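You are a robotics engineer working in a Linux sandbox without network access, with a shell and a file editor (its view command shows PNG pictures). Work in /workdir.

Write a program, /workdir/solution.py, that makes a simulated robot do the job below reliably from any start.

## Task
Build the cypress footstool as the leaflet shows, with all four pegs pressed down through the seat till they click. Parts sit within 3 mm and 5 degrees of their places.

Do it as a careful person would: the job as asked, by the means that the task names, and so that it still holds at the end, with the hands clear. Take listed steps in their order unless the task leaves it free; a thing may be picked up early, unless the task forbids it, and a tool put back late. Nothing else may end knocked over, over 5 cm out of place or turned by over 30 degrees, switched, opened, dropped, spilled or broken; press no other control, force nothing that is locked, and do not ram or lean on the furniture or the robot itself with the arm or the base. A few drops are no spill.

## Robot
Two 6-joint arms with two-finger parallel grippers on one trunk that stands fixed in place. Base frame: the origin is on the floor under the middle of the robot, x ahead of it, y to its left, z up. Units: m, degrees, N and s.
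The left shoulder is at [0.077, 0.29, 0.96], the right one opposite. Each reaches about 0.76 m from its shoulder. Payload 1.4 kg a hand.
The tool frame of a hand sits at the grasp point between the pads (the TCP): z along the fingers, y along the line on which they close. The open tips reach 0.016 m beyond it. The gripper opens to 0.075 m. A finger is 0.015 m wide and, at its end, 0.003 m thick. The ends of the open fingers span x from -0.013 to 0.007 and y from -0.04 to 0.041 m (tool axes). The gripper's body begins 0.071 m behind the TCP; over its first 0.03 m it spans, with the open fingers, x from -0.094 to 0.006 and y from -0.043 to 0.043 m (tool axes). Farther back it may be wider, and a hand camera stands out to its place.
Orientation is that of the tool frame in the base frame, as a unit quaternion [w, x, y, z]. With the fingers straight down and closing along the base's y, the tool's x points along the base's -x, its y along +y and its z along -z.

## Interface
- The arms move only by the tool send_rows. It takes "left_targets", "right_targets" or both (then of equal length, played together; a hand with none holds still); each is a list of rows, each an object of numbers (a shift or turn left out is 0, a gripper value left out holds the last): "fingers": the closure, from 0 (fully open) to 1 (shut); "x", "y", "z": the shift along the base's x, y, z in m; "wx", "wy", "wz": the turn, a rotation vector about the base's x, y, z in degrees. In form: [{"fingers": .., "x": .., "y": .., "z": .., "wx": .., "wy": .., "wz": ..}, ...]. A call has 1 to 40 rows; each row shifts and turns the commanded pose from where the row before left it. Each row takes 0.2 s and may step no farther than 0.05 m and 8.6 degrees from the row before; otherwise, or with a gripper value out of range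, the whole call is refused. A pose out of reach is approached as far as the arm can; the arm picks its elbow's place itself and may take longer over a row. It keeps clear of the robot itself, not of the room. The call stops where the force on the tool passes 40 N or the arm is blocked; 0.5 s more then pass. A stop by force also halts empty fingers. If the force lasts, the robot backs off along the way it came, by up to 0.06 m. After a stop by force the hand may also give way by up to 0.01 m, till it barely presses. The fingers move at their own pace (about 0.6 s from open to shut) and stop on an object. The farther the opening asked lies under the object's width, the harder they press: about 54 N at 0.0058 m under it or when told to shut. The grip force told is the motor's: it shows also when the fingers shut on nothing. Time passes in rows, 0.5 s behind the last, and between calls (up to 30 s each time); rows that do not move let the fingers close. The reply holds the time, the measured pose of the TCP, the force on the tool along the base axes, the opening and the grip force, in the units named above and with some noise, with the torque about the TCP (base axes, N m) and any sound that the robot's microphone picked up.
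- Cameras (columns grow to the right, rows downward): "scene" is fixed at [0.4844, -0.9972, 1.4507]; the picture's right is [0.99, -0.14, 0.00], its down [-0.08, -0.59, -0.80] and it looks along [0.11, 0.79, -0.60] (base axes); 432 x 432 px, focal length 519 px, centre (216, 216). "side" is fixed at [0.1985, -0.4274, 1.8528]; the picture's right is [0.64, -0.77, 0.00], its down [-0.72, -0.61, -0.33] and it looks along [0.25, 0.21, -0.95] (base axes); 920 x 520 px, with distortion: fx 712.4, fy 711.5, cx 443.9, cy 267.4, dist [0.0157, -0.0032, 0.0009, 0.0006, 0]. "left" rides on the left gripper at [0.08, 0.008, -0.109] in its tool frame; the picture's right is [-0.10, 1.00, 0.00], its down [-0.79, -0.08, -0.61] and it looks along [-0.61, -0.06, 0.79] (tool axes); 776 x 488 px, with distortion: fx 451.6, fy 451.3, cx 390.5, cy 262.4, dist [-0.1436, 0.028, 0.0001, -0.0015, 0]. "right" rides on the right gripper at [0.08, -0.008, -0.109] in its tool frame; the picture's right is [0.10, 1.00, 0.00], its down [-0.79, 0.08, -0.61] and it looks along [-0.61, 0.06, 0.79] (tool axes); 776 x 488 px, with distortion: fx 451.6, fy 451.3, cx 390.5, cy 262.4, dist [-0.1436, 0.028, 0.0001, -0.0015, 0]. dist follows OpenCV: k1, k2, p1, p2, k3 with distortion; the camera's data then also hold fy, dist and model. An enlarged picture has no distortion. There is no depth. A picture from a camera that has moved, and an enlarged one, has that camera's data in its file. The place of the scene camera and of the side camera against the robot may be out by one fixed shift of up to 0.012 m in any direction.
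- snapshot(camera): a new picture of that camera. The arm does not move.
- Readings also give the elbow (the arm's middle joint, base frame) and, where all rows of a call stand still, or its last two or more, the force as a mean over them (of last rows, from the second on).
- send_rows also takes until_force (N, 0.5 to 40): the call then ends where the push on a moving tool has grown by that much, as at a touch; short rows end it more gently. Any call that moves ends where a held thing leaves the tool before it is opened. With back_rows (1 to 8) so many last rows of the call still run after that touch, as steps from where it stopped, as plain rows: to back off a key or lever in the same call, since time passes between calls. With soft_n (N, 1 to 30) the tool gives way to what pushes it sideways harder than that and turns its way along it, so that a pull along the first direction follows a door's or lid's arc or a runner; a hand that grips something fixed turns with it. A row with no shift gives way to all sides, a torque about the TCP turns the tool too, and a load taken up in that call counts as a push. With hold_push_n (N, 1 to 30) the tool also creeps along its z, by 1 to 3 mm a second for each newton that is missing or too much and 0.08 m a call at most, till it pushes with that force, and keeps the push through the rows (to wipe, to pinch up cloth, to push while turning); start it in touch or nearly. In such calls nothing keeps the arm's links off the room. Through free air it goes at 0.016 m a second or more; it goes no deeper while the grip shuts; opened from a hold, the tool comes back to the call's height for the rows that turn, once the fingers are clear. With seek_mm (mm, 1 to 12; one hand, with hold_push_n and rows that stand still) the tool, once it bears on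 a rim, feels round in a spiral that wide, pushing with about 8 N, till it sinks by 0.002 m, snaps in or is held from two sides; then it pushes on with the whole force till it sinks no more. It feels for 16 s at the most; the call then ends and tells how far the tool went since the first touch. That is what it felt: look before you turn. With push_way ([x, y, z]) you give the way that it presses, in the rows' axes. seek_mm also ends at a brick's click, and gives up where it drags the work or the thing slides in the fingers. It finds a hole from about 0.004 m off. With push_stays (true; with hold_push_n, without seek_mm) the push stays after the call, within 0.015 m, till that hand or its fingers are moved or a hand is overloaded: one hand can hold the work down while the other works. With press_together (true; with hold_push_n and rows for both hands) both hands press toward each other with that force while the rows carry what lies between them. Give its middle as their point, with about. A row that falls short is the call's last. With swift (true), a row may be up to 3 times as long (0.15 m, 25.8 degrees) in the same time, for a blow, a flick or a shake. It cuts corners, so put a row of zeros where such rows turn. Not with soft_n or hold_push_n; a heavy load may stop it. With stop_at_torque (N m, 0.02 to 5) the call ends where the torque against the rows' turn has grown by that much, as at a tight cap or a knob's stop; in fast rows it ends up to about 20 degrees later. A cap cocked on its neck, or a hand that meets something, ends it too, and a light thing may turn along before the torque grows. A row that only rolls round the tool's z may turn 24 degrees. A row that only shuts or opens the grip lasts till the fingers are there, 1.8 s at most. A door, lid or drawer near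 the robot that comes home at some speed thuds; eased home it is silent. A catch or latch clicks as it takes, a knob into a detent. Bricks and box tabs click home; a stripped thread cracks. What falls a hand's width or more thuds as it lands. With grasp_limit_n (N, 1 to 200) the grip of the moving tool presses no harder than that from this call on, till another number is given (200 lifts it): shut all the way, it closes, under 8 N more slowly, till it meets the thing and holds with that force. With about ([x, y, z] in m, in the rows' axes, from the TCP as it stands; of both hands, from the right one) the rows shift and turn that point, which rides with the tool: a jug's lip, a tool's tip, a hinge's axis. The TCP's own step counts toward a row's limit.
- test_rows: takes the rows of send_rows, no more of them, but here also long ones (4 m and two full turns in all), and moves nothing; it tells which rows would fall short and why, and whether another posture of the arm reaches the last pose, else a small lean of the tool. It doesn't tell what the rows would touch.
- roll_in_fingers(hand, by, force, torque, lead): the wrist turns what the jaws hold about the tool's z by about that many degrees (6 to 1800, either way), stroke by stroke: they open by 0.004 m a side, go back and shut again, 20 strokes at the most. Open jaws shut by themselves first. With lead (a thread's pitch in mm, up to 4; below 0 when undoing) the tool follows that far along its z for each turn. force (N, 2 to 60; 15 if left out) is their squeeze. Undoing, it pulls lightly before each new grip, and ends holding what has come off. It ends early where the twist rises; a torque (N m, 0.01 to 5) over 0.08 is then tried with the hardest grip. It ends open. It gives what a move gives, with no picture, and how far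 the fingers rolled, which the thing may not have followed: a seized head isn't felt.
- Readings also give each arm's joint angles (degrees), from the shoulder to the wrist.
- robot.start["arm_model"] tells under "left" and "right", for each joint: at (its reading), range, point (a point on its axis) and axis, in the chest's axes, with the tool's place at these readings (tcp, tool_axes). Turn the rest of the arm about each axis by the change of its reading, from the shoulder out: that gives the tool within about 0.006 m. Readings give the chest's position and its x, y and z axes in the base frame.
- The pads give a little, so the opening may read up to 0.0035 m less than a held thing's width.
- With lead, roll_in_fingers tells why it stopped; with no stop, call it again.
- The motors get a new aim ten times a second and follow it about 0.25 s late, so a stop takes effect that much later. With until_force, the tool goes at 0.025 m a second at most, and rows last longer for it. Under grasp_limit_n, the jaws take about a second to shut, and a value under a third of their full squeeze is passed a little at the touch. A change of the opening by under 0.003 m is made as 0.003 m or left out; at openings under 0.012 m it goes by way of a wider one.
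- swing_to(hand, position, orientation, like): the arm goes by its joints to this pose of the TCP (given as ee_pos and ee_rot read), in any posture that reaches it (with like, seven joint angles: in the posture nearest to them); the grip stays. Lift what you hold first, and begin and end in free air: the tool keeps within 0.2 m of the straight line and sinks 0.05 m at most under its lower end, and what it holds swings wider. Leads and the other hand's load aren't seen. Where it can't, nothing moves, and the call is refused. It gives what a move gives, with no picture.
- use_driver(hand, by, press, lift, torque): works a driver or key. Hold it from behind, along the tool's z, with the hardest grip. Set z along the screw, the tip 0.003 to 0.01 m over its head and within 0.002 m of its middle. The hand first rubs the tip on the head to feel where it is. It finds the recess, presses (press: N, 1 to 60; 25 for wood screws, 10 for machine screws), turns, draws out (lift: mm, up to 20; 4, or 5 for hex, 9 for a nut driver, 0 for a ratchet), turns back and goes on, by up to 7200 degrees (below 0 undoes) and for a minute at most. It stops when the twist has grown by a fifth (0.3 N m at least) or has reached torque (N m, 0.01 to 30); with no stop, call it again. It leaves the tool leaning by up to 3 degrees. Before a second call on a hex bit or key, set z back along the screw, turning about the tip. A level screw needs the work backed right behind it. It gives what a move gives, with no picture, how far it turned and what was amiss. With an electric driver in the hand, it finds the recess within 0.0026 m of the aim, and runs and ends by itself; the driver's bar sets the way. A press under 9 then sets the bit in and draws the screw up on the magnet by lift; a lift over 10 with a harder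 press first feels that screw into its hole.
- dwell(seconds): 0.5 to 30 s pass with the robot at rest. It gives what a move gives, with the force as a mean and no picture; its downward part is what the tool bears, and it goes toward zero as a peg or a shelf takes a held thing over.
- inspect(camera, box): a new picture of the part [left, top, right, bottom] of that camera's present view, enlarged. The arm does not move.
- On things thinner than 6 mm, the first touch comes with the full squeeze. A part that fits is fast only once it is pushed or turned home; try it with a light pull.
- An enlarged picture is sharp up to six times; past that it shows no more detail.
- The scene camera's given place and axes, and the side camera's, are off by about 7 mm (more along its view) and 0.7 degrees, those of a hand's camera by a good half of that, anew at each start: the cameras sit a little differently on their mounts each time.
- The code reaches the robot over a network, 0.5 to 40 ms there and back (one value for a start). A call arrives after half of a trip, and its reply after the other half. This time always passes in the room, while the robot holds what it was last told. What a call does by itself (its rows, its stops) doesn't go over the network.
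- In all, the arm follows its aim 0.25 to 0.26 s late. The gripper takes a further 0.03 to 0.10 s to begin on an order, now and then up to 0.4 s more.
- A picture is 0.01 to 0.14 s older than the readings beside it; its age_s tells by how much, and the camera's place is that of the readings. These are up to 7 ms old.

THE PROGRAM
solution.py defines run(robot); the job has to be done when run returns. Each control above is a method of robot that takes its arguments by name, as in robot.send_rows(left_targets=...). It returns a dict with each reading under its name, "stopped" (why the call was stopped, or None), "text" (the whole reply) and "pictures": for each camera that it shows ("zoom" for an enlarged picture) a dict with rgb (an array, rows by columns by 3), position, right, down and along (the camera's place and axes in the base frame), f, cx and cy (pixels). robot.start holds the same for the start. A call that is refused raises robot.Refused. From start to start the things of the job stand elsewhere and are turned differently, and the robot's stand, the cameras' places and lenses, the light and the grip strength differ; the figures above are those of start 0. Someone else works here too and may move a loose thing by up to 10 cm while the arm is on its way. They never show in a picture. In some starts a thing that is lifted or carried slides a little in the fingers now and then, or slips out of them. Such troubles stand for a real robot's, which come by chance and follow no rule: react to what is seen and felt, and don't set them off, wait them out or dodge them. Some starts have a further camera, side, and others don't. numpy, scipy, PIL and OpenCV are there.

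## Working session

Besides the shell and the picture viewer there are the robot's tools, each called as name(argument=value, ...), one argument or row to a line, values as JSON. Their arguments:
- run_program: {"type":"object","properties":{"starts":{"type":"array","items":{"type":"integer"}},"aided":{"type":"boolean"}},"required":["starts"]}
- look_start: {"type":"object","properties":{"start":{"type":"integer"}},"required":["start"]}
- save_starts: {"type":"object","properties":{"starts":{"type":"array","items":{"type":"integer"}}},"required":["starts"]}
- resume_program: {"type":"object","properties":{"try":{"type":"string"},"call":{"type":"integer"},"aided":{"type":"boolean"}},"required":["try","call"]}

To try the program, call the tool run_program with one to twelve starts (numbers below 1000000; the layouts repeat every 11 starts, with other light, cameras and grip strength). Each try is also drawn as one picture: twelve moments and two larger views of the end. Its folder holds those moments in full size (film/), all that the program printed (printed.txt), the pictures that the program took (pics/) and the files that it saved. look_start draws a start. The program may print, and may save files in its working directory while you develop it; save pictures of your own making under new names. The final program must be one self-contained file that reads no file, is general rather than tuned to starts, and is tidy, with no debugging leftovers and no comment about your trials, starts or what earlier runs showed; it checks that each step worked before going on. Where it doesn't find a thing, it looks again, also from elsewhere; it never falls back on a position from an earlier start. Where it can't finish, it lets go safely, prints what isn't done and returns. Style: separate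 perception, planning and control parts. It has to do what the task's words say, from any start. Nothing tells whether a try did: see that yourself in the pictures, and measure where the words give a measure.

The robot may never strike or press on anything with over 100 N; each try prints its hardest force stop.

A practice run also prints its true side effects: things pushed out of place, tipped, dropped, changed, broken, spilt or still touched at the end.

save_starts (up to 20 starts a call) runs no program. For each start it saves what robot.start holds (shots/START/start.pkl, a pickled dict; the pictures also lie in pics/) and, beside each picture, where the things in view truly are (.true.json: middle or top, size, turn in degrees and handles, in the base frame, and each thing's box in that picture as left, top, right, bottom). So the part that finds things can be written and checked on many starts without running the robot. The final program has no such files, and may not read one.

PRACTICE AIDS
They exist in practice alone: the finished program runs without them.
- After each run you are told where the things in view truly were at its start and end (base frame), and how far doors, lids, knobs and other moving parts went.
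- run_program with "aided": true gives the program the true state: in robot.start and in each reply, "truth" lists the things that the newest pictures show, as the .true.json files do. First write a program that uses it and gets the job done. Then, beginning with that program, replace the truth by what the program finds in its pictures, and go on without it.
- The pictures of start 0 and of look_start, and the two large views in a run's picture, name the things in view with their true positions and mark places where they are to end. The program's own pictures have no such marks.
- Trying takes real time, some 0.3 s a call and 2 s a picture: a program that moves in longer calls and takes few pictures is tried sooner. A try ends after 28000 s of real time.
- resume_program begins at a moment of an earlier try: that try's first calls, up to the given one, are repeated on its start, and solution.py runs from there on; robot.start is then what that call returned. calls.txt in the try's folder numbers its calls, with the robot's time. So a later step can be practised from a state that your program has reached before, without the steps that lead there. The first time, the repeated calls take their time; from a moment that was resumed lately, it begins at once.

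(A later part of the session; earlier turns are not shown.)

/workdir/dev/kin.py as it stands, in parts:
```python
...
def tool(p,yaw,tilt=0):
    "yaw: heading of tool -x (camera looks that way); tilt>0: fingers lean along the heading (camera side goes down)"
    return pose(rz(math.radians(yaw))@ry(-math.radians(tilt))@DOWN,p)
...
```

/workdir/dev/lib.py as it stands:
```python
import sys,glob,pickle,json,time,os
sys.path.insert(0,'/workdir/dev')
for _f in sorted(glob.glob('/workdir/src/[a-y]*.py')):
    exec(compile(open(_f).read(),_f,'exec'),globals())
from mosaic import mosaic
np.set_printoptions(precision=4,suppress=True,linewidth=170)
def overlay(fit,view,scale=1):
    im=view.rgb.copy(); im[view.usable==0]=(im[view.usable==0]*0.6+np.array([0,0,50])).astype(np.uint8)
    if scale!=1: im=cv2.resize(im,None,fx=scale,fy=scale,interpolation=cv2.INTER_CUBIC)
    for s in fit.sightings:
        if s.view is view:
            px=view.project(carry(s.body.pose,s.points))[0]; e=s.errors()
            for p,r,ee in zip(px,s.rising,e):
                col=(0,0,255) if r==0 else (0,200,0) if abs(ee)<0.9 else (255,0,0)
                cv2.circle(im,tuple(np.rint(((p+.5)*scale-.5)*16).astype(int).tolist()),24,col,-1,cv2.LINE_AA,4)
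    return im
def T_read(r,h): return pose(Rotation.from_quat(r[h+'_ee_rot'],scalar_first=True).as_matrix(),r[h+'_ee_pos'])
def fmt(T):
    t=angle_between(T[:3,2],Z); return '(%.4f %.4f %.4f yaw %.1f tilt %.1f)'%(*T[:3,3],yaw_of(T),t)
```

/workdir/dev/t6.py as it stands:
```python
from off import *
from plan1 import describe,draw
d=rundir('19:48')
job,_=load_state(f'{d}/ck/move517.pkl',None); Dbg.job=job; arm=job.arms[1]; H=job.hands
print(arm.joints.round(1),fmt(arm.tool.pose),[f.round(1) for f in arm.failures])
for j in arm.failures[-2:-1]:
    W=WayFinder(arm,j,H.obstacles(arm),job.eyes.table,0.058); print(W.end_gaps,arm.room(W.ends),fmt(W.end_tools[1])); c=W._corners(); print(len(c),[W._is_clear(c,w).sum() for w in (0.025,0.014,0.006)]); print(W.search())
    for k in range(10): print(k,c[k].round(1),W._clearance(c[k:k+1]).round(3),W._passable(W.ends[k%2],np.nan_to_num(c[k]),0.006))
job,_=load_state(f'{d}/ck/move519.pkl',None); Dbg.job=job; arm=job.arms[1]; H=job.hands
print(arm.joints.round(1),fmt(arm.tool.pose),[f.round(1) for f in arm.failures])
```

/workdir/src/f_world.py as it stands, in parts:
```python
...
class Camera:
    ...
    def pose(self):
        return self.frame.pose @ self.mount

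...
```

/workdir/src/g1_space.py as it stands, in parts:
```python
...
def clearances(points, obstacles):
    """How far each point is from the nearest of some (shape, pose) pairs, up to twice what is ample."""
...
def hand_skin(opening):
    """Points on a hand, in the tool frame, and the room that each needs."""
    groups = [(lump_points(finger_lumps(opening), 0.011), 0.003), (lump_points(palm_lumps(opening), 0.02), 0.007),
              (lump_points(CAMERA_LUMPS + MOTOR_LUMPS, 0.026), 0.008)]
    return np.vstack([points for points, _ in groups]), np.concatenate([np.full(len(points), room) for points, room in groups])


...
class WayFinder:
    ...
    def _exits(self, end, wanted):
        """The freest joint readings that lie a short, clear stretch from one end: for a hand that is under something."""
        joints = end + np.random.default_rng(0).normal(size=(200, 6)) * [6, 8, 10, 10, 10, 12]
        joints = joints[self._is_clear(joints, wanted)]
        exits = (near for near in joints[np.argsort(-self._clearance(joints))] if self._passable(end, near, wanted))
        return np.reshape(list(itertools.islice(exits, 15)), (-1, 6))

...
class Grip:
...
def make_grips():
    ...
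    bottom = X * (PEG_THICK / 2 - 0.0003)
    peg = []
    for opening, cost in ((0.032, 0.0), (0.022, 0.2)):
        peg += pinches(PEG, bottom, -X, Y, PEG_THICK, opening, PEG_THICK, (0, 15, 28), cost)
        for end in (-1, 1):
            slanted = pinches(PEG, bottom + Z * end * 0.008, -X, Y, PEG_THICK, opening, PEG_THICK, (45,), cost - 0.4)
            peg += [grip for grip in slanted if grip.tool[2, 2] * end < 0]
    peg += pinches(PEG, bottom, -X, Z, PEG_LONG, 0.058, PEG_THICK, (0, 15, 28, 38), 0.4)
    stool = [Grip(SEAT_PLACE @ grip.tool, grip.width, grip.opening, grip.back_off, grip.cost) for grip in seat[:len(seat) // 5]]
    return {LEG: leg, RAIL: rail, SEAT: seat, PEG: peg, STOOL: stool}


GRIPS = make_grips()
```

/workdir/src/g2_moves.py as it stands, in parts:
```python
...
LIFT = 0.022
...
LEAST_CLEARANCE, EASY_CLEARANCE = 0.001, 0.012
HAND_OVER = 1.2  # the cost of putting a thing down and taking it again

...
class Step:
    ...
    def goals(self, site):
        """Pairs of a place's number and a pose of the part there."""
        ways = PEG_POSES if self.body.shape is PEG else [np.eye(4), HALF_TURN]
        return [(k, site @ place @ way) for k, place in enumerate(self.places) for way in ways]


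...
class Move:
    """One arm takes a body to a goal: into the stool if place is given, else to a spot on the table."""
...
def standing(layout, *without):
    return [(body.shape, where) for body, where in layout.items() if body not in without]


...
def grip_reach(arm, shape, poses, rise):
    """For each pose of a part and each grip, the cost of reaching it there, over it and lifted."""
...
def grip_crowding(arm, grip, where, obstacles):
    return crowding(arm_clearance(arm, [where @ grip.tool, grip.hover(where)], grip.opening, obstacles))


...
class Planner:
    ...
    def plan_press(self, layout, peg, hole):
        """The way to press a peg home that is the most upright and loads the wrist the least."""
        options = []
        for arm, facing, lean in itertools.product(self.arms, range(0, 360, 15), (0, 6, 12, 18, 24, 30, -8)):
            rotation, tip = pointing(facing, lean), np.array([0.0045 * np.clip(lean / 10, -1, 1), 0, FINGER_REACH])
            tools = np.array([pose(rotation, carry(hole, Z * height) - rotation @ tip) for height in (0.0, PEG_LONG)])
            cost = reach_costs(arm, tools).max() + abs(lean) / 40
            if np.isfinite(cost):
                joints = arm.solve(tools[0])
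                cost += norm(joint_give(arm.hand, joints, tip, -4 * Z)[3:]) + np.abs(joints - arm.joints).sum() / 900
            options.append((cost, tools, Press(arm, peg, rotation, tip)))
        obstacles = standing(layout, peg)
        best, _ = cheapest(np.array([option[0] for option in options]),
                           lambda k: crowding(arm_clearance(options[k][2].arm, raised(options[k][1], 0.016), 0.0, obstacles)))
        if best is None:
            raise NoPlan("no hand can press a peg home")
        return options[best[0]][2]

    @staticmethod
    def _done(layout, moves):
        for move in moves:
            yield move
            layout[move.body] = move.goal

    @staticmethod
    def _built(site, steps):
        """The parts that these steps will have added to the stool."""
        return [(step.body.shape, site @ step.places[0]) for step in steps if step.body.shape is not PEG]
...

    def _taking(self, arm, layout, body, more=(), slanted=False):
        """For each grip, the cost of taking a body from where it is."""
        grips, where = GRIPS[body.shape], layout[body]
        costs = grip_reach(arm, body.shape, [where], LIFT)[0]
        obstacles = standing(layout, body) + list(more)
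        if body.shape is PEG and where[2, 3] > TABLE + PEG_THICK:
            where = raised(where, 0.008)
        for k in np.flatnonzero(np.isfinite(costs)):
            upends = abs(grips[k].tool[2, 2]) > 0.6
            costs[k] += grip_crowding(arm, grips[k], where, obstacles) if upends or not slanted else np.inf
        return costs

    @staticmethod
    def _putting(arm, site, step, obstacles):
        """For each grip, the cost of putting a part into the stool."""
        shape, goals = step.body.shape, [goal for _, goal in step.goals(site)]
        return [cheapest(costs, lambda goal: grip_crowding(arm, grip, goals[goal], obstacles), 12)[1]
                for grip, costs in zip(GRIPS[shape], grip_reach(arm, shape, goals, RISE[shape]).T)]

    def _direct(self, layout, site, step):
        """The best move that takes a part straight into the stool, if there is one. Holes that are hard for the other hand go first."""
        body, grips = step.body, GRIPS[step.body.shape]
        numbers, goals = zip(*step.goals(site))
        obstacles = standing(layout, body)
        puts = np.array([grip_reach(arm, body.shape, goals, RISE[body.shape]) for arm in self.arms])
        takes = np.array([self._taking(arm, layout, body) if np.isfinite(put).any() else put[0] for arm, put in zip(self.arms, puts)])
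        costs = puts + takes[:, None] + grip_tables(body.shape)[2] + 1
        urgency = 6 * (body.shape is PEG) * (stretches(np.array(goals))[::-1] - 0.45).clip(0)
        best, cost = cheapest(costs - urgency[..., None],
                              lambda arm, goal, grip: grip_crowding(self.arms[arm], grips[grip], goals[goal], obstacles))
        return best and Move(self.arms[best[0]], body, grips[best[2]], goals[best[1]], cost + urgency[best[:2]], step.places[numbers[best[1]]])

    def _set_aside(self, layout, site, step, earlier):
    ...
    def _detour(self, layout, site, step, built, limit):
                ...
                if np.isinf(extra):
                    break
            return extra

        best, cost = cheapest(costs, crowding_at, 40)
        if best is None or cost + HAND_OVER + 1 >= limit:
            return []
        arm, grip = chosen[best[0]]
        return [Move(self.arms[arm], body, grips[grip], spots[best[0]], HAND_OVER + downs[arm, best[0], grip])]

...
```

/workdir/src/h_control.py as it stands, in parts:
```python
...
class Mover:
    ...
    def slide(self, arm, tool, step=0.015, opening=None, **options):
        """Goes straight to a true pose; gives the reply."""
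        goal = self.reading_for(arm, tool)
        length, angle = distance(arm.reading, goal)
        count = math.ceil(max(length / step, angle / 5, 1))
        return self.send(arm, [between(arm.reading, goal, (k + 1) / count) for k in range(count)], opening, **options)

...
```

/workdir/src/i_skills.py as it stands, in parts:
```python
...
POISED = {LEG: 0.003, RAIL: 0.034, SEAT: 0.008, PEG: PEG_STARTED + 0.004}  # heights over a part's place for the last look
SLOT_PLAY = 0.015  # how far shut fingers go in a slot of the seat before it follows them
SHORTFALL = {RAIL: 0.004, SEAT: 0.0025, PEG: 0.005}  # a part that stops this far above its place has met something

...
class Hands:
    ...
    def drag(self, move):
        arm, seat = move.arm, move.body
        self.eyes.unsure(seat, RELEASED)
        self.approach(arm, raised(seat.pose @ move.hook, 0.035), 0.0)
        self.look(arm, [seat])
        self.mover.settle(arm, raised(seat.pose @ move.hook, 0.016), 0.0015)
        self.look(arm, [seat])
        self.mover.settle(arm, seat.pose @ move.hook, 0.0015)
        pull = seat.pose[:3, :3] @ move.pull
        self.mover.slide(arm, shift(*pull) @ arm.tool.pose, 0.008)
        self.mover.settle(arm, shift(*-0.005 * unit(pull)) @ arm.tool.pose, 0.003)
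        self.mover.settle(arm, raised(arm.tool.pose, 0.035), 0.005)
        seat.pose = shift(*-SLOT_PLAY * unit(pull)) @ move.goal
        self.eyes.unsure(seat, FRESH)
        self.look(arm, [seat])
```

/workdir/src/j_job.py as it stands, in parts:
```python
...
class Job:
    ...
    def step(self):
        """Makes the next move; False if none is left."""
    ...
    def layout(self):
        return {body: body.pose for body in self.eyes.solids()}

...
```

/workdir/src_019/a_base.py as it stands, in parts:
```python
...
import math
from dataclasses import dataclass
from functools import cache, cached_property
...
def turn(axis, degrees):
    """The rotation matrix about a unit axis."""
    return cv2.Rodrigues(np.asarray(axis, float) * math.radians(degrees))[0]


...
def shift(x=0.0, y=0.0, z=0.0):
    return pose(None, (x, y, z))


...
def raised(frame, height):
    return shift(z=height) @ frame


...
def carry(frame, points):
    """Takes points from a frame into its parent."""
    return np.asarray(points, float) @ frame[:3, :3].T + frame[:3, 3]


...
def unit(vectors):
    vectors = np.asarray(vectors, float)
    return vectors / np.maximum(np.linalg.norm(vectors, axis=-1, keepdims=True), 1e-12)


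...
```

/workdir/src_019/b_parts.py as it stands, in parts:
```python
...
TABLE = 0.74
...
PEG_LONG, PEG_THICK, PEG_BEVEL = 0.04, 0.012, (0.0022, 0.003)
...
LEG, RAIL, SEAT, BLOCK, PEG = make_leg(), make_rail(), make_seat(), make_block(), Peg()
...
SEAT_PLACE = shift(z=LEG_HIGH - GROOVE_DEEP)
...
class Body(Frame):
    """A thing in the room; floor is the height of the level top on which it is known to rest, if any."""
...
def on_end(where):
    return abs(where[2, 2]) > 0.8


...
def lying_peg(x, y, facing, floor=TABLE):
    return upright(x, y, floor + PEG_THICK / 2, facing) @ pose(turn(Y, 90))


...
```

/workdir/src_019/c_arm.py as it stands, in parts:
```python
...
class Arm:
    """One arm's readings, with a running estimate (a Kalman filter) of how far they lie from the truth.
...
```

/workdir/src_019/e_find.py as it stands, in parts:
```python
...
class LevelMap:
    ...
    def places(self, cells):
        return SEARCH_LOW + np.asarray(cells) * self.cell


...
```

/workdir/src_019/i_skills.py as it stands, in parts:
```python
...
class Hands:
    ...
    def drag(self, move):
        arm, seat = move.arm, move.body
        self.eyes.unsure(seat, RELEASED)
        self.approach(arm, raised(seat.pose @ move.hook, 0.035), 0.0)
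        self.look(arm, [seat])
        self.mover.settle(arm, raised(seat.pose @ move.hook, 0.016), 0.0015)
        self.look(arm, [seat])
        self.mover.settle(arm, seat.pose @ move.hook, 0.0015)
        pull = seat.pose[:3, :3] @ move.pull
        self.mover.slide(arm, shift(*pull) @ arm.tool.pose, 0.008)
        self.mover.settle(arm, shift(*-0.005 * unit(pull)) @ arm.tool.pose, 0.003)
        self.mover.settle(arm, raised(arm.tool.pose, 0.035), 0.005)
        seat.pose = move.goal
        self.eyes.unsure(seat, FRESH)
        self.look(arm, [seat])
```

```bash
cd /workdir; for s in 015_start27 016_start37 016_start38 019_start48 019_start49; do grep -A16 "^drag" runs/$s/log.txt | grep -E "look|cmd" | cut -c1-150 | tail -8; echo; done; sed -n 1,251p src/c_arm.py | sed -n 150,251p
```

```text
   161 195s l n8 cmd[-60.2 3.7 0.5] 0.1d got[-51.0 3.7 1.9] F[3 0 3] w0.0 g40    
   162 196s l n1 cmd[5.0 -0.3 -0.0] 0.0d got[0.6 -0.9 -0.8] F[1 -0 2] w0.0 g40    
   163 196s l n1 cmd[2.6 0.4 0.5] 0.7d got[0.5 0.8 0.0] F[-0 -1 1] w0.0 g39    
   164 197s l n1 cmd[2.3 -0.1 0.5] 0.6d got[0.2 -0.5 -0.1] F[-0 0 1] w0.0 g39    
   165 198s l n1 cmd[2.2 0.2 0.5] 0.6d got[1.0 -0.2 -0.3] F[-1 0 0] w0.0 g39    
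   166 199s l n3 cmd[0.2 0.0 34.8] 0.0d got[-0.1 0.4 33.3] F[0 1 -0] w0.0 g39    
 look 167 l 1.4s S 0.86/277 d[14.8 -1.7 -0.0] 0.3 tool l[-0.8 -0.9 -0.3] 0.1 s[4 4 4]
   168 202s r n4 cmd[19.9 -79.3 -0.2] 4.8d got[19.6 -78.8 0.2] F[-0 1 -1] w75.0 g0    

   203 293s l n2 cmd[-0.3 2.3 -17.7] 0.6d got[0.5 2.0 -17.8] F[0 0 0] w0.0 g34    
   204 296s l n16 cmd[-112.4 44.6 0.1] 0.2d got[-97.6 42.5 6.8] F[3 -1 3] w0.0 g34    
   205 297s l n1 cmd[4.7 -1.9 -0.0] 0.0d got[-0.1 -0.8 -0.9] F[-0 0 5] w0.0 g34    
   206 298s l n1 cmd[2.8 -0.7 0.5] 0.6d got[0.7 -0.9 -0.3] F[-0 0 3] w0.0 g34    
   207 299s l n1 cmd[2.4 -0.1 0.7] 0.8d got[1.7 0.1 -0.5] F[2 -0 3] w0.0 g33    
   208 300s l n3 cmd[0.3 0.0 34.9] 0.0d got[-6.5 0.6 27.8] F[-0 -1 -1] w0.0 g34    
   209 301s l n1 cmd[4.0 -0.4 4.2] 1.1d got[5.1 1.4 5.5] F[1 -1 -1] w0.0 g34    
 look 210 l 1.1s S 0.57/330 d[20.8 -5.2 0.0] 0.8 tool l[-1.4 0.4 -2.0] 0.5 s[4 5 5]

   196 281s l n8 cmd[-60.4 3.3 0.3] 0.1d got[-46.8 3.3 4.0] F[3 0 3] w0.0 g39    
   197 282s l n1 cmd[5.0 -0.3 -0.0] 0.0d got[1.1 -1.2 -1.0] F[-1 0 3] w0.0 g39    
   198 283s l n1 cmd[2.3 0.5 0.6] 0.7d got[0.6 -0.4 0.5] F[2 -1 1] w0.0 g39    
   199 284s l n1 cmd[2.0 0.7 0.3] 0.6d got[0.0 1.2 -0.6] F[1 -0 2] w0.0 g39    
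   200 284s l n1 cmd[2.0 0.0 0.6] 0.5d got[0.3 -0.4 -0.1] F[-0 0 -0] w0.0 g38    
   201 286s l n3 cmd[0.2 0.0 34.8] 0.0d got[-3.8 1.0 32.5] F[1 1 -1] w0.0 g39    
 look 202 l 1.6s S 0.99/273 d[20.7 -1.0 -0.1] 0.6 tool l[-0.3 -1.5 -0.6] 0.2 s[4 4 4]
   203 289s r n5 cmd[1.1 0.9 60.9] 24.4d got[1.2 1.3 60.7] F[1 -2 0] w74.9 g0    

   196 360s l n1 cmd[4.7 -1.9 -0.0] 0.0d got[1.0 -0.8 -1.3] F[-1 1 2] w0.0 g38    
   197 361s l n1 cmd[2.2 -0.7 0.8] 0.4d got[0.6 -0.4 -0.6] F[-2 0 3] w0.0 g38    
   198 362s l n1 cmd[1.8 -0.4 1.1] 0.7d got[0.5 -0.3 -0.1] F[0 -0 2] w0.0 g39    
   199 363s l n3 cmd[0.2 -0.0 34.8] 0.0d got[-4.7 1.4 28.5] F[0 -1 -1] w0.0 g38    
   200 364s l n1 cmd[2.9 -0.9 3.8] 0.8d got[2.1 -0.6 4.4] F[3 -0 -1] w0.0 g38    
 look 201 l 0.5s S 0.40/312 tool
 look 201 l 0.3s S 0.40/312 tool
!! TROUBLE at 201 the seat is not where it was expected < drag look

   158 229s l n1 cmd[5.0 -0.8 -0.0] 0.0d got[-1.1 0.4 0.7] F[-1 1 1] w0.0 g39    
   159 230s l n1 cmd[3.7 -0.8 -0.4] 0.8d got[0.7 -0.5 -0.7] F[-2 1 1] w0.0 g39    
   160 230s l n1 cmd[3.3 -0.5 0.0] 0.8d got[0.9 0.0 -0.6] F[1 -1 -0] w0.0 g39    
   161 231s l n1 cmd[2.7 -0.5 0.4] 0.8d got[1.5 -1.0 0.1] F[2 0 1] w0.0 g39    
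   162 232s l n3 cmd[0.1 -0.0 34.8] 0.0d got[0.8 -0.7 33.5] F[-0 -0 -1] w0.0 g39    
 look 163 l 0.6s S 0.96/218 d[21.2 -2.0 0.0] 2.3 b 0.15/54 p 0.00/39 tool l[-0.0 0.5 0.7] 0.4 s[4 4 4]
 look 163 l 0.5s S 0.96/218 d[21.2 -2.0 0.0] 2.3 b 0.15/54 p 0.00/39 tool l[-0.0 0.5 0.7] 0.4 s[4 4 4]
!! TROUBLE at 163 the seat is not where it was expected < drag look

            rows += [np.array([start + share * way + Y * opening * 500, way, out]) / 1000 * [1, side, 1]
                     for share in np.linspace(0.1, 0.9, count) for side in (-1, 1)]
        self.rows = np.array(rows)

    def outline(self, eye):
        return self.rows[:, 0], unit(self.rows[:, 1]), self.rows[:, 2]


class Arm:
    """One arm's readings, with a running estimate (a Kalman filter) of how far they lie from the truth.

    The errors are a lasting and a passing offset of each joint, in radians, and a shift of the whole arm.
    """

    SPREADS = np.r_[np.radians([2.5] * 6 + [0.5] * 6), 0.008, 0.008, 0.003]
    PASSING = slice(6, 12)
    MEMORY = 80.0  # degrees of joint travel over which the passing offsets are renewed

    def __init__(self, hand, reply):
        self.hand = hand
        self.errors, self.covariance = np.zeros(15), np.diag(self.SPREADS ** 2)
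        self.tool = Frame(np.eye(4))
        self.joints = None
        self.load = self.in_hand = self.grip = self.origin = None  # what it holds, how, and where that was taken from
        self.failures = []  # joint readings at which a move has failed
        self.read(reply)

    def read(self, reply):
        rotation = Rotation.from_quat(np.roll(reply[self.hand + "_ee_rot"], -1)).as_matrix()
        self.reading = pose(rotation, reply[self.hand + "_ee_pos"])
        self.opening, self.force = reply[self.hand + "_width"], np.array(reply[self.hand + "_contact_force"])
        joints = solve_joints(self.hand, self.reading)
        if np.isnan(joints).any():
            angles, side = np.delete(reply[self.hand + "_joint angles"], 2), SIDES[self.hand]
            joints = (angles - [0, 0, 90, 0, 90, 0]) * [-side, 1, 1, 1, side, -side]
        if self.joints is not None:
            self.forget(np.abs(joints - self.joints).sum())
        self.joints = joints
        self._place()

    def forget(self, travel):
        kept = np.ones(15)
        kept[self.PASSING] = math.exp(-travel / self.MEMORY)
        self.errors = self.errors * kept
        self.covariance = self.covariance * np.outer(kept, kept) + np.diag(self.SPREADS ** 2 * (1 - kept ** 2))

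    @property
    def offsets(self):
        return np.degrees(self.errors[:6] + self.errors[self.PASSING])

    def links(self, joints=None):
        """The true poses of the links and the tool at these joint readings."""
        joints = self.joints if joints is None else joints
        return [shift(*self.errors[12:]) @ link for link in link_poses(self.hand, joints + self.offsets)]

    def solve(self, tools):
        """The joint readings at which the tool truly has these poses."""
        moved = np.array(tools)
        moved[..., :3, 3] -= self.errors[12:]
        return solve_joints(self.hand, moved) - self.offsets

    def room(self, joints):
        """Degrees left to the end of a joint's range, or millimetres to the robot's body if these are fewer."""
        rows = np.reshape(joints, (-1, 6))
        room = joint_room(rows)
        near = room > -10
        room[near] = np.minimum(room[near], 1000 * body_gap(self.hand, tool_pose(self.hand, rows[near])))
        return room.reshape(np.shape(joints)[:-1])

    def failures_near(self, joints):
        return sum((np.abs(joints - failure).max(-1) < 6 for failure in self.failures), np.zeros(np.shape(joints)[:-1]))

    def _slopes(self, joints=None):
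        slopes = joint_slopes(self.hand, (self.joints if joints is None else joints) + self.offsets)
        return np.hstack([slopes, slopes, np.eye(6)[:, :3]])

    def tool_doubt(self):
        """The covariance of the tool's shift and turn along the base axes."""
        slopes = self._slopes()
        return slopes @ self.covariance @ slopes.T + np.diag([2e-4] * 3 + [1e-3] * 3) ** 2

    def height_doubt(self, joints):
        """The spread of the tool's true height at other joint readings."""
        slopes = self._slopes(joints)[2]
        return math.sqrt(slopes[:6] @ self.covariance[:6, :6] @ slopes[:6] + (slopes ** 2 * self.SPREADS ** 2)[self.PASSING].sum())

    def learn(self, seen, doubt):
        """Takes in a pose of the tool, with its covariance, that a fit found from this estimate."""
        before = self.tool_doubt()
        gain = self.covariance @ self._slopes().T @ np.linalg.inv(before)
        for _ in range(3):
            step, spin = difference(self.links()[-1], seen)
            self.errors = self.errors + gain @ np.r_[step, np.radians(spin)]
        self.covariance = self.covariance - gain @ (before - doubt) @ gain.T
        self._place()

    def _place(self):
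        self.tool.pose = self.links()[-1]
        if self.load is not None:
            self.load.pose = self.tool.pose @ self.in_hand
```

```bash
cd /workdir; dev/ed <<'E'
sub('i_','''        seat.pose = shift(*-SLOT_PLAY * unit(pull)) @ move.goal
''','''        seat.pose = move.goal
''')
sub('i_','''SLOT_PLAY = 0.015  # how far shut fingers go in a slot of the seat before it follows them
''','''DRAG_LAG = 0.015  # the seat stays this far behind the aim of the fingers that draw it
''')
sub('i_','''self.mover.slide(arm, shift(*pull) @ arm.tool.pose, 0.008)''','''self.mover.slide(arm, shift(*pull + DRAG_LAG * unit(pull)) @ arm.tool.pose, 0.008)''')
# --- skewed peg grips
sub('g2','''HAND_OVER = 1.2''','''SKEWS = np.array([pose(turn(X, degrees)) for degrees in (0, 22, -22)])  # the pads square a lying peg that is taken askew
ASKEW = 0.5  # the cost of that
HAND_OVER = 1.2''')
cut('g2','''    def _taking(self, arm''','''    @staticmethod
    def _putting''','''    def _taking(self, arm, layout, body, more=(), slanted=False):
        """For each grip, the cost of taking a body from where it is."""
        return self._taking_askew(arm, layout, body, more, slanted).min(0)

    @staticmethod
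    def _taking_askew(arm, layout, body, more=(), slanted=False):
        """The same for each skew of the hand that will do for this body."""
        grips, where = GRIPS[body.shape], layout[body]
        skews = SKEWS if body.shape is PEG and not on_end(where) else SKEWS[:1]
        costs = grip_reach(arm, body.shape, where @ skews, LIFT)
        costs[1:] += [ASKEW if grip.opening - grip.width > 0.019 else np.inf for grip in grips]
        obstacles = standing(layout, body) + list(more)
        if body.shape is PEG and where[2, 3] > TABLE + PEG_THICK:
            where = raised(where, 0.008)
        for way, k in np.argwhere(np.isfinite(costs)):
            useful = (abs(grips[k].tool[2, 2]) > 0.6 or not slanted) and (way == 0 or costs[way, k] < costs[0, k])
            costs[way, k] += grip_crowding(arm, grips[k], where @ skews[way], obstacles) if useful else np.inf
        return costs

    def _move(self, arm, layout, body, grip_number, *outcome):
        skew = SKEWS[self._taking_askew(arm, layout, body)[:, grip_number].argmin()]
        grip = GRIPS[body.shape][grip_number]
        return Move(arm, body, replace(grip, tool=skew @ grip.tool), *outcome)

''')
sub('g2','''        return best and Move(self.arms[best[0]], body, grips[best[2]], goals[best[1]], cost + urgency[best[:2]], step.places[numbers[best[1]]])
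''','''        if best is None:
            return None
        arm, goal, grip = best
        return self._move(self.arms[arm], layout, body, grip, goals[goal], cost + urgency[arm, goal], step.places[numbers[goal]])
''')
sub('g2','''return [Move(self.arms[arm], body, grips[grip], spots[best[0]], HAND_OVER + downs[arm, best[0], grip])]''','''return [self._move(self.arms[arm], layout, body, grip, spots[best[0]], HAND_OVER + downs[arm, best[0], grip])]''')
sub('a_','from dataclasses import dataclass','from dataclasses import dataclass, replace')
sub('g1','''[Grip(SEAT_PLACE @ grip.tool, grip.width, grip.opening, grip.back_off, grip.cost) for grip in''','''[replace(grip, tool=SEAT_PLACE @ grip.tool) for grip in''')
E
cd dev; cat > t5.py <<'E'
from off import *
S=pickle.load(open('/workdir/shots/4/start.pkl','rb')); arm=Arm('right',S)
rs=np.arange(0.5,0.72,0.004)
peg=Body(PEG,np.eye(4))
for ang in range(0,91,10):
    c=np.array([Planner._taking_askew(arm,{peg:lying_peg(0.06+r,-0.3,ang)},peg) for r in rs])
    f=lambda m: rs[np.isfinite(m).reshape(len(rs),-1).any(1)].max(initial=0)
    print(ang,'plain %.3f'%f(c[:,0]),'skew %.3f'%f(c[:,1:]))
for g in GRIPS[PEG]:
    if g.opening==0.032:
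        skin,room=hand_skin(g.opening); print([round(float((clearances(carry(s@g.tool,skin),[(PEG,np.eye(4))])-room).min()*1000),1) for s in SKEWS], round(g.cost,2))
E
python t5.py; cat plan1.py | head -50
```

```text
0 plain 0.684 skew 0.000
10 plain 0.680 skew 0.000
20 plain 0.676 skew 0.684
30 plain 0.660 skew 0.684
40 plain 0.644 skew 0.676
50 plain 0.620 skew 0.664
60 plain 0.632 skew 0.648
70 plain 0.640 skew 0.628
80 plain 0.648 skew 0.600
90 plain 0.648 skew 0.568
[6.5, 1.0, 1.0] 0.0
[6.5, 1.6, 1.6] 0.0
[6.5, 0.5, 0.5] 0.19
[6.5, 1.0, 1.0] 0.0
[6.5, 1.6, 1.6] 0.0
[6.5, 0.5, 0.5] 0.19
[6.5, 0.5, 0.5] 0.03
[6.5, 0.5, 0.5] 0.03
from off import *
SH={v:k for k,v in NAMES.items()}
def world_of(i):
    W=pickle.load(open(f'/workdir/dev/world{i}.pkl','rb')); lay={}
    for n,T in W['bodies']: lay[Body(SH[n],T)]=T
    if W['leaflet']: lay[Body(Shape(W['leaflet'][0]),W['leaflet'][1])]=W['leaflet'][1]
    S=pickle.load(open(f'/workdir/shots/{i}/start.pkl','rb')); arms=[Arm(h,S) for h in SIDES]
    for a,e in zip(arms,W['errors']): a.errors=e
    return lay,arms,Table(*W['table'])
def draw(lay,moves,site):
    im=np.full((300,560,3),255,np.uint8)
    def px(p): return (int((0.7-p[1])/0.0025),int((0.9-p[0])/0.0025))
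    def poly(sh,T,c): cv2.polylines(im,[np.array([px(q) for q in footprints(sh,[T])[0]])],True,c,1)
    for b,T in lay.items(): poly(b.shape,T,(0,0,0))
    poly(STOOL,site,(0,160,0))
    cur=dict(lay)
    for m in moves:
        c=(255,0,0) if m.arm.hand=='left' else (0,0,255)
        poly(m.body.shape,m.goal,c); cv2.arrowedLine(im,px(cur[m.body][:3,3]),px(m.goal[:3,3]),c,1,tipLength=0.05); cur[m.body]=m.goal
    return im
def describe(m):
    if isinstance(m,Drag): return '%s drag %.1f'%(m.arm.hand[0],m.cost)
    lean=math.degrees(math.asin(-(m.goal@m.grip.tool)[2,0]))
    return '%s %s%s(%d,%.1f)'%(m.arm.hand[0],NAMES[m.body.shape],'' if m.place is not None else '*' if m.goal[2,2]>0.9 or m.body.shape is PEG else '**',round(lean),m.cost)
if __name__=='__main__':
  ims=[]
  for i in (map(int,sys.argv[1:]) if len(sys.argv)>1 else range(11)):
    lay,arms,table=world_of(i); P=Planner(arms,table)
    of=lambda sh:[b for b in lay if b.shape is sh]
    parts=(of(LEG),of(RAIL)[0],of(SEAT)[0],of(PEG)); t0=time.time()
    try: site,order=P.choose_site(lay,parts)
    except NoPlan as e: print(i,e,time.time()-t0); continue
    t1=time.time()
    steps=[Step(l,[p]) for l,p in order if not is_at(lay[l],site@p,*LEG_FIT)]+[Step(parts[1],[RAIL_PLACE]),Step(parts[2],[SEAT_PLACE])]+[Step(p,HOLE_PLACES) for p in parts[3]]
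    moves=list(P.plan(lay,site,steps))
    print(i,fmt(site)[:-10],'%.1f+%.1fs'%(t1-t0,time.time()-t1),len(moves),'%.1f'%sum(m.cost for m in moves),' '.join(map(describe,moves)))
    ims.append(draw(lay,moves,site))
  mosaic(ims,3,'view/m%s.png'%os.environ.get('M','1'),range(len(ims)),1.0)
```

```bash
cd /workdir/dev; (cd ..; python dev/plan1.py > /tmp/plan1.txt 2>&1) & (python surv1.py 1 > /tmp/surv1.txt 2>&1); wait; cut -c1-330 /tmp/plan1.txt; tail -25 /tmp/surv1.txt | cut -c1-200
```

```text
0 (0.5200 -0.3750 0.7400 yaw 90.0 24.2+2.0s 10 14.5 r rail*(0,1.2) r leg(12,1.0) r leg(12,1.0) r rail(0,1.2) r seat(32,1.6) r peg(-41,1.8) r peg(-41,2.2) r peg(-41,2.0) l peg*(0,1.2) r peg(-45,1.4)
1 (0.4800 -0.1250 0.7400 yaw 105.0 37.5+2.7s 10 14.2 l peg*(15,1.2) l peg*(0,1.2) r leg(32,1.2) r leg(12,1.0) l rail(40,1.9) l seat(40,1.4) r peg(-45,1.4) r peg(-45,1.4) l peg(-45,1.5) r peg(-45,1.9)
2 (0.4800 0.0000 0.7400 yaw 75.0 26.8+2.5s 10 13.2 r peg*(15,1.2) l peg*(15,1.2) r leg(12,1.0) l leg(32,1.2) r rail(22,1.2) l seat(40,1.4) r peg(-45,1.4) r peg(-45,1.4) l peg(-45,1.4) l peg(-41,1.9)
3 (0.4200 -0.2000 0.7400 yaw 105.0 37.7+2.4s 11 14.8 r rail*(22,1.4) l peg*(28,1.3) r leg(0,1.0) r leg(32,1.2) r rail(0,1.1) l seat(40,1.5) r peg(-45,1.3) r peg(-45,1.4) l peg(-41,2.1) l peg*(15,1.2) r peg(-45,1.4)
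4 (0.4400 -0.0750 0.7400 yaw 90.0 92.0+4.4s 16 20.9 r rail*(22,1.2) r peg*(45,1.4) l peg*(28,1.5) r leg(40,1.4) r leg(12,1.0) r rail(12,1.0) l peg*(0,1.3) l peg*(45,1.4) l peg*(15,1.3) l drag 1.1 l seat(32,1.2) r peg(-45,1.4) l peg(-45,1.5) l peg(-45,1.5) l peg*(15,1.4) r peg(-45,1.4)
5 (0.4000 -0.1250 0.7400 yaw 90.0 23.1+2.4s 10 14.9 r rail*(32,1.5) l peg*(15,1.2) r leg(0,1.0) l leg(32,1.2) r rail(22,1.1) l seat(32,1.3) r peg(-45,1.7) r peg(-41,1.9) l peg(-41,1.9) l peg(-41,2.2)
6 (0.4600 0.0000 0.7400 yaw 90.0 16.5+2.1s 10 13.7 l peg*(0,1.2) r leg(32,1.2) l leg(22,1.1) r rail(22,1.1) l seat(32,1.2) l peg(-45,1.4) l peg(-45,1.6) l peg(-41,2.2) l peg*(0,1.3) r peg(-45,1.4)
7 (0.4600 -0.1750 0.7400 yaw 105.0 33.3+2.5s 10 13.7 r peg*(15,1.2) r leg(12,1.0) l leg(40,1.4) r rail(12,1.0) l seat(40,1.8) r peg(-45,1.3) r peg(-45,1.4) l peg(-41,2.0) l peg*(0,1.2) r peg(-45,1.4)
8 (0.4600 0.0000 0.7400 yaw 90.0 17.1+2.0s 9 11.6 l peg*(0,1.2) l leg(12,1.0) r leg(12,1.0) r rail(32,1.5) l seat(32,1.3) r peg(-45,1.4) l peg(-45,1.4) l peg(-45,1.4) l peg(-45,1.4)
9 (0.5000 0.0000 0.7400 yaw 90.0 25.1+1.5s 9 12.4 l leg(22,1.1) r leg(12,1.0) r rail*(0,1.2) r rail(40,1.4) l seat(40,1.4) l peg(-45,1.3) r peg(-45,1.4) r peg(-45,1.4) l peg(-41,2.3)
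10 (0.4200 -0.2000 0.7400 yaw 105.0 27.5+1.5s 9 12.1 r leg(0,1.0) r leg(40,1.4) r rail(22,1.1) l seat(40,1.5) r peg(-45,1.3) l peg(-45,1.6) r peg(-45,1.6) l peg*(0,1.2) r peg(-45,1.4)
0 11s s 0.96/372 l 0.90/294 l 0.93/445 b 0.95/250 r 0.96/275 p 0.97/41 p 0.87/60 p 0.91/56 p 1.00/29   off [  1. -11.   0.] [1.1 0.4 0.1] edge 0.298
1 12s s 0.93/353 l 0.87/360 l 0.90/249 b 0.87/290 r 0.89/302 p 0.84/60 p 0.94/60 p 0.99/43 p 0.92/43   off [-4. -4.  0.] [0.5 0.3 0. ] edge 0.292
2 10s s 0.99/563 l 0.97/243 l 0.95/236 b 0.97/305 r 0.97/215 p 0.97/55 p 0.96/41 p 1.00/35 p 0.97/35   off [5. 3. 0.] [1.2 0.8 0.1] edge 0.352
3 11s s 0.99/525 l 0.92/381 l 0.91/225 b 0.92/333 r 0.95/255 p 1.00/69 p 0.99/64 p 1.00/62 p 1.00/34   off [ 0. -7.  0.] [0.3 0.7 0.1] edge 0.298
4 10s s 0.94/348 l 0.92/195 l 0.92/365 b 0.94/288 r 0.93/239 p 0.98/59 p 0.99/43 p 1.00/40 p 1.00/38   off [3. 8. 0.] [0.5 0.5 0.1] edge 0.350
5 11s s 0.97/526 l 0.96/232 l 0.89/143 b 0.95/372 r 0.96/154 p 0.98/56 p 0.98/55 p 0.96/62 p 0.87/67   off [-10.   6.   0.] [0.5 0.3 0.1] edge 0.286
6 11s s 0.93/480 l 0.90/213 l 0.91/217 b 0.93/354 r 0.96/150 p 0.98/57 p 0.94/69 p 0.88/66 p 0.92/43   off [-4.  7.  0.] [0.9 0.9 0.1] edge 0.294
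7 10s s 0.88/358 l 0.95/219 l 0.93/317 b 0.89/356 r 0.94/239 p 0.98/67 p 0.95/66 p 0.99/55 p 0.98/42   off [-7. -7.  0.] [0.4 0.7 0.1] edge 0.288
8 10s s 0.93/287 l 0.92/234 l 0.93/227 b 0.90/344 r 0.96/158 p 1.00/67 p 0.95/73 p 0.91/61 p 1.00/44   off [6. 3. 0.] [0.4 0.6 0.1] edge 0.302
9 9s s 0.96/313 l 0.87/185 l 0.87/368 b 0.88/279 r 0.99/185 p 1.00/55 p 0.98/51 p 0.96/51 p 0.88/53   off [-17.   5.   0.] [0.7 0.9 0.1] edge 0.280
10 10s s 0.92/292 l 0.94/375 l 0.95/219 b 0.95/302 r 0.95/182 p 0.99/59 p 1.00/56 p 0.97/38 p 0.97/32   off [ 4. -5.  0.] [0.9 1.  0.1] edge 0.250
16 11s s 0.98/443 l 0.95/276 l 0.89/120 b 0.97/308 r 0.97/123 p 0.97/57 p 0.98/57 p 0.90/66 p 0.95/51   off [ 3. -0.  0.] [0.5 0.6 0.1] edge 0.300
```

```bash
cd /workdir/dev; cat >> t6.py <<'E'
W._is_clear=lambda j,w: np.zeros(len(j),bool)
print(W._exits(W.ends[0],0.006).shape)
E
python t6.py | tail -3 | cut -c1-200; cd ..; python dev/build.py dev/debug.py "RESUME='/workdir/runs/019_start49/ck/move229.pkl'" "LAST_TROUBLE=10" "LAST_CALL=700"; grep -n "^229\|^ *229" runs/019_start49/calls.txt; cat dev/build.py
```

```text
9 [ -3.2   nan   nan   nan   5.3 -26.4] [nan] True
[  8.5  69.5 -58.   67.8 -38.   74.2] (0.6123 -0.2949 0.8313 yaw 109.9 tilt 142.2) [array([  2.2,  74.4, -57.4,  52.8,  32.4, -58.9]), array([  2.2,  74.4, -57.4,  52.8,  32.4, -58.9]), array([ -3.2, 
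(0, 6)
3100 lines
229:229 302.1 s send_rows
"""python dev/build.py [debug-file ...]: concatenates src into solution.py"""
import glob,sys
text=''.join(open(f).read().rstrip()+'\n\n\n' for f in sorted(glob.glob('/workdir/src/[a-z]*.py')))
for f in sys.argv[1:]: text+=(open(f).read().rstrip() if f.endswith('.py') else f)+'\n\n\n'
open('/workdir/solution.py','w').write(text.rstrip()+'\n'); print(len(text.splitlines()),'lines')
```

resume_program(
  try="019_start49",
  call=229,
)

```text
start 49: the program ran to its end; ended at 622 s after 244 calls; force stops 0; side effects: none; picture: runs/020_start49/film.png
truly, at the start (base frame, m): footstool leg middle [0.559, 0.034, 0.806], turned -87.0 degrees; footstool leg middle [0.402, -0.251, 0.806], turned -67.0 degrees; footstool rail middle [0.606, -0.114, 0.762], turned 143.0 degrees; footstool seat middle [0.564, 0.271, 0.751], turned 81.0 degrees; cherry peg middle [0.471, 0.086, 0.746], turned -57.0 degrees; cherry peg middle [0.357, 0.032, 0.746], turned 174.0 degrees; cherry peg middle [0.382, 0.084, 0.746], turned -62.0 degrees; cherry peg middle [0.413, 0.304, 0.746], turned 171.0 degrees
truly, at the end (base frame, m): footstool leg middle [0.388, -0.048, 0.806], turned -90.0 degrees; footstool leg middle [0.387, -0.217, 0.806], turned -90.0 degrees; footstool rail middle [0.388, -0.133, 0.845], turned -90.0 degrees; footstool seat middle [0.388, -0.133, 0.879], turned -90.0 degrees; cherry peg middle [0.342, -0.048, 0.871], turned -150.0 degrees; cherry peg middle [0.433, -0.217, 0.871], turned -85.0 degrees; cherry peg middle [0.341, -0.217, 0.871], turned 135.0 degrees; cherry peg middle [0.434, -0.048, 0.871], turned 95.0 degrees
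The stool is built, and all four pegs have clicked home.
calls 473 clock 621.8
```

```bash
cd /workdir; grep -E "^= site|TROUBLE|^take|^press" runs/020_start49/log.txt | cut -c1-220; python dev/build.py dev/debug.py "LAST_TROUBLE=12" "LAST_CALL=1000"
```

```text
= site [400.4 -123.5 740.0] y90.0 t0.0 built 3 leg[-0.3 -0.0 -0.0] y0.1 t0.0 leg[0.3 0.1 0.0] y-0.0 t0.0 seat[-0.7 3.7 0.1] y0.2 t0.1 rail[-0.1 -0.2 0.7] y0.1 t0.1   
take right seat [396.7 -124.2 868.1] y90.2 t0.1  
= site [400.5 -123.7 740.0] y90.2 t0.0 built 4 leg[0.3 0.3 0.0] y-0.0 t0.0 leg[-0.5 -0.2 0.1] y-0.0 t0.0 rail[-0.9 0.5 0.4] y-0.7 t0.3 seat[-0.0 -0.0 -0.1] y-0.0 t0.0   
take right peg [555.2 -145.8 746.0] y41.5 t90.0  
= site [400.6 -124.1 740.0] y90.2 t0.0 built 4 leg[0.7 0.5 -0.1] y-0.1 t0.0 leg[-0.2 -0.1 0.1] y-0.1 t0.0 rail[-0.5 0.7 0.4] y-0.7 t0.3 seat[0.3 0.1 -0.1] y-0.0 t0.0 {0: 24.2}  
press   stool [400.6 -124.1 740.0] y90.2 t0.0 
= site [400.8 -124.2 740.0] y90.2 t0.0 built 4  {0} 
take right peg [393.8 93.4 746.0] y57.3 t90.0  
= site [400.5 -122.9 740.0] y90.1 t0.0 built 4 {1: 22.9} {0} 
press   stool [400.5 -122.9 740.0] y90.1 t0.0 
= site [400.4 -123.1 740.0] y90.2 t0.0 built 4  {0, 1} 
take left peg [423.2 313.6 746.0] y-43.1 t90.0  
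= site [400.3 -123.3 740.0] y90.1 t0.0 built 4 {2: 22.7} {0, 1} 
press   stool [400.3 -123.3 740.0] y90.1 t0.0 
= site [399.6 -122.7 740.0] y90.2 t0.0 built 4  {0, 1, 2} 
take left peg [482.8 96.1 746.0] y154.9 t90.0  
= site [400.2 -123.2 740.0] y90.1 t0.0 built 4 {3: 24.0} {0, 1, 2} 
press   stool [400.2 -123.2 740.0] y90.1 t0.0 
= site [400.1 -123.6 740.0] y90.0 t0.0 built 4  {0, 1, 2, 3} 
3097 lines
```

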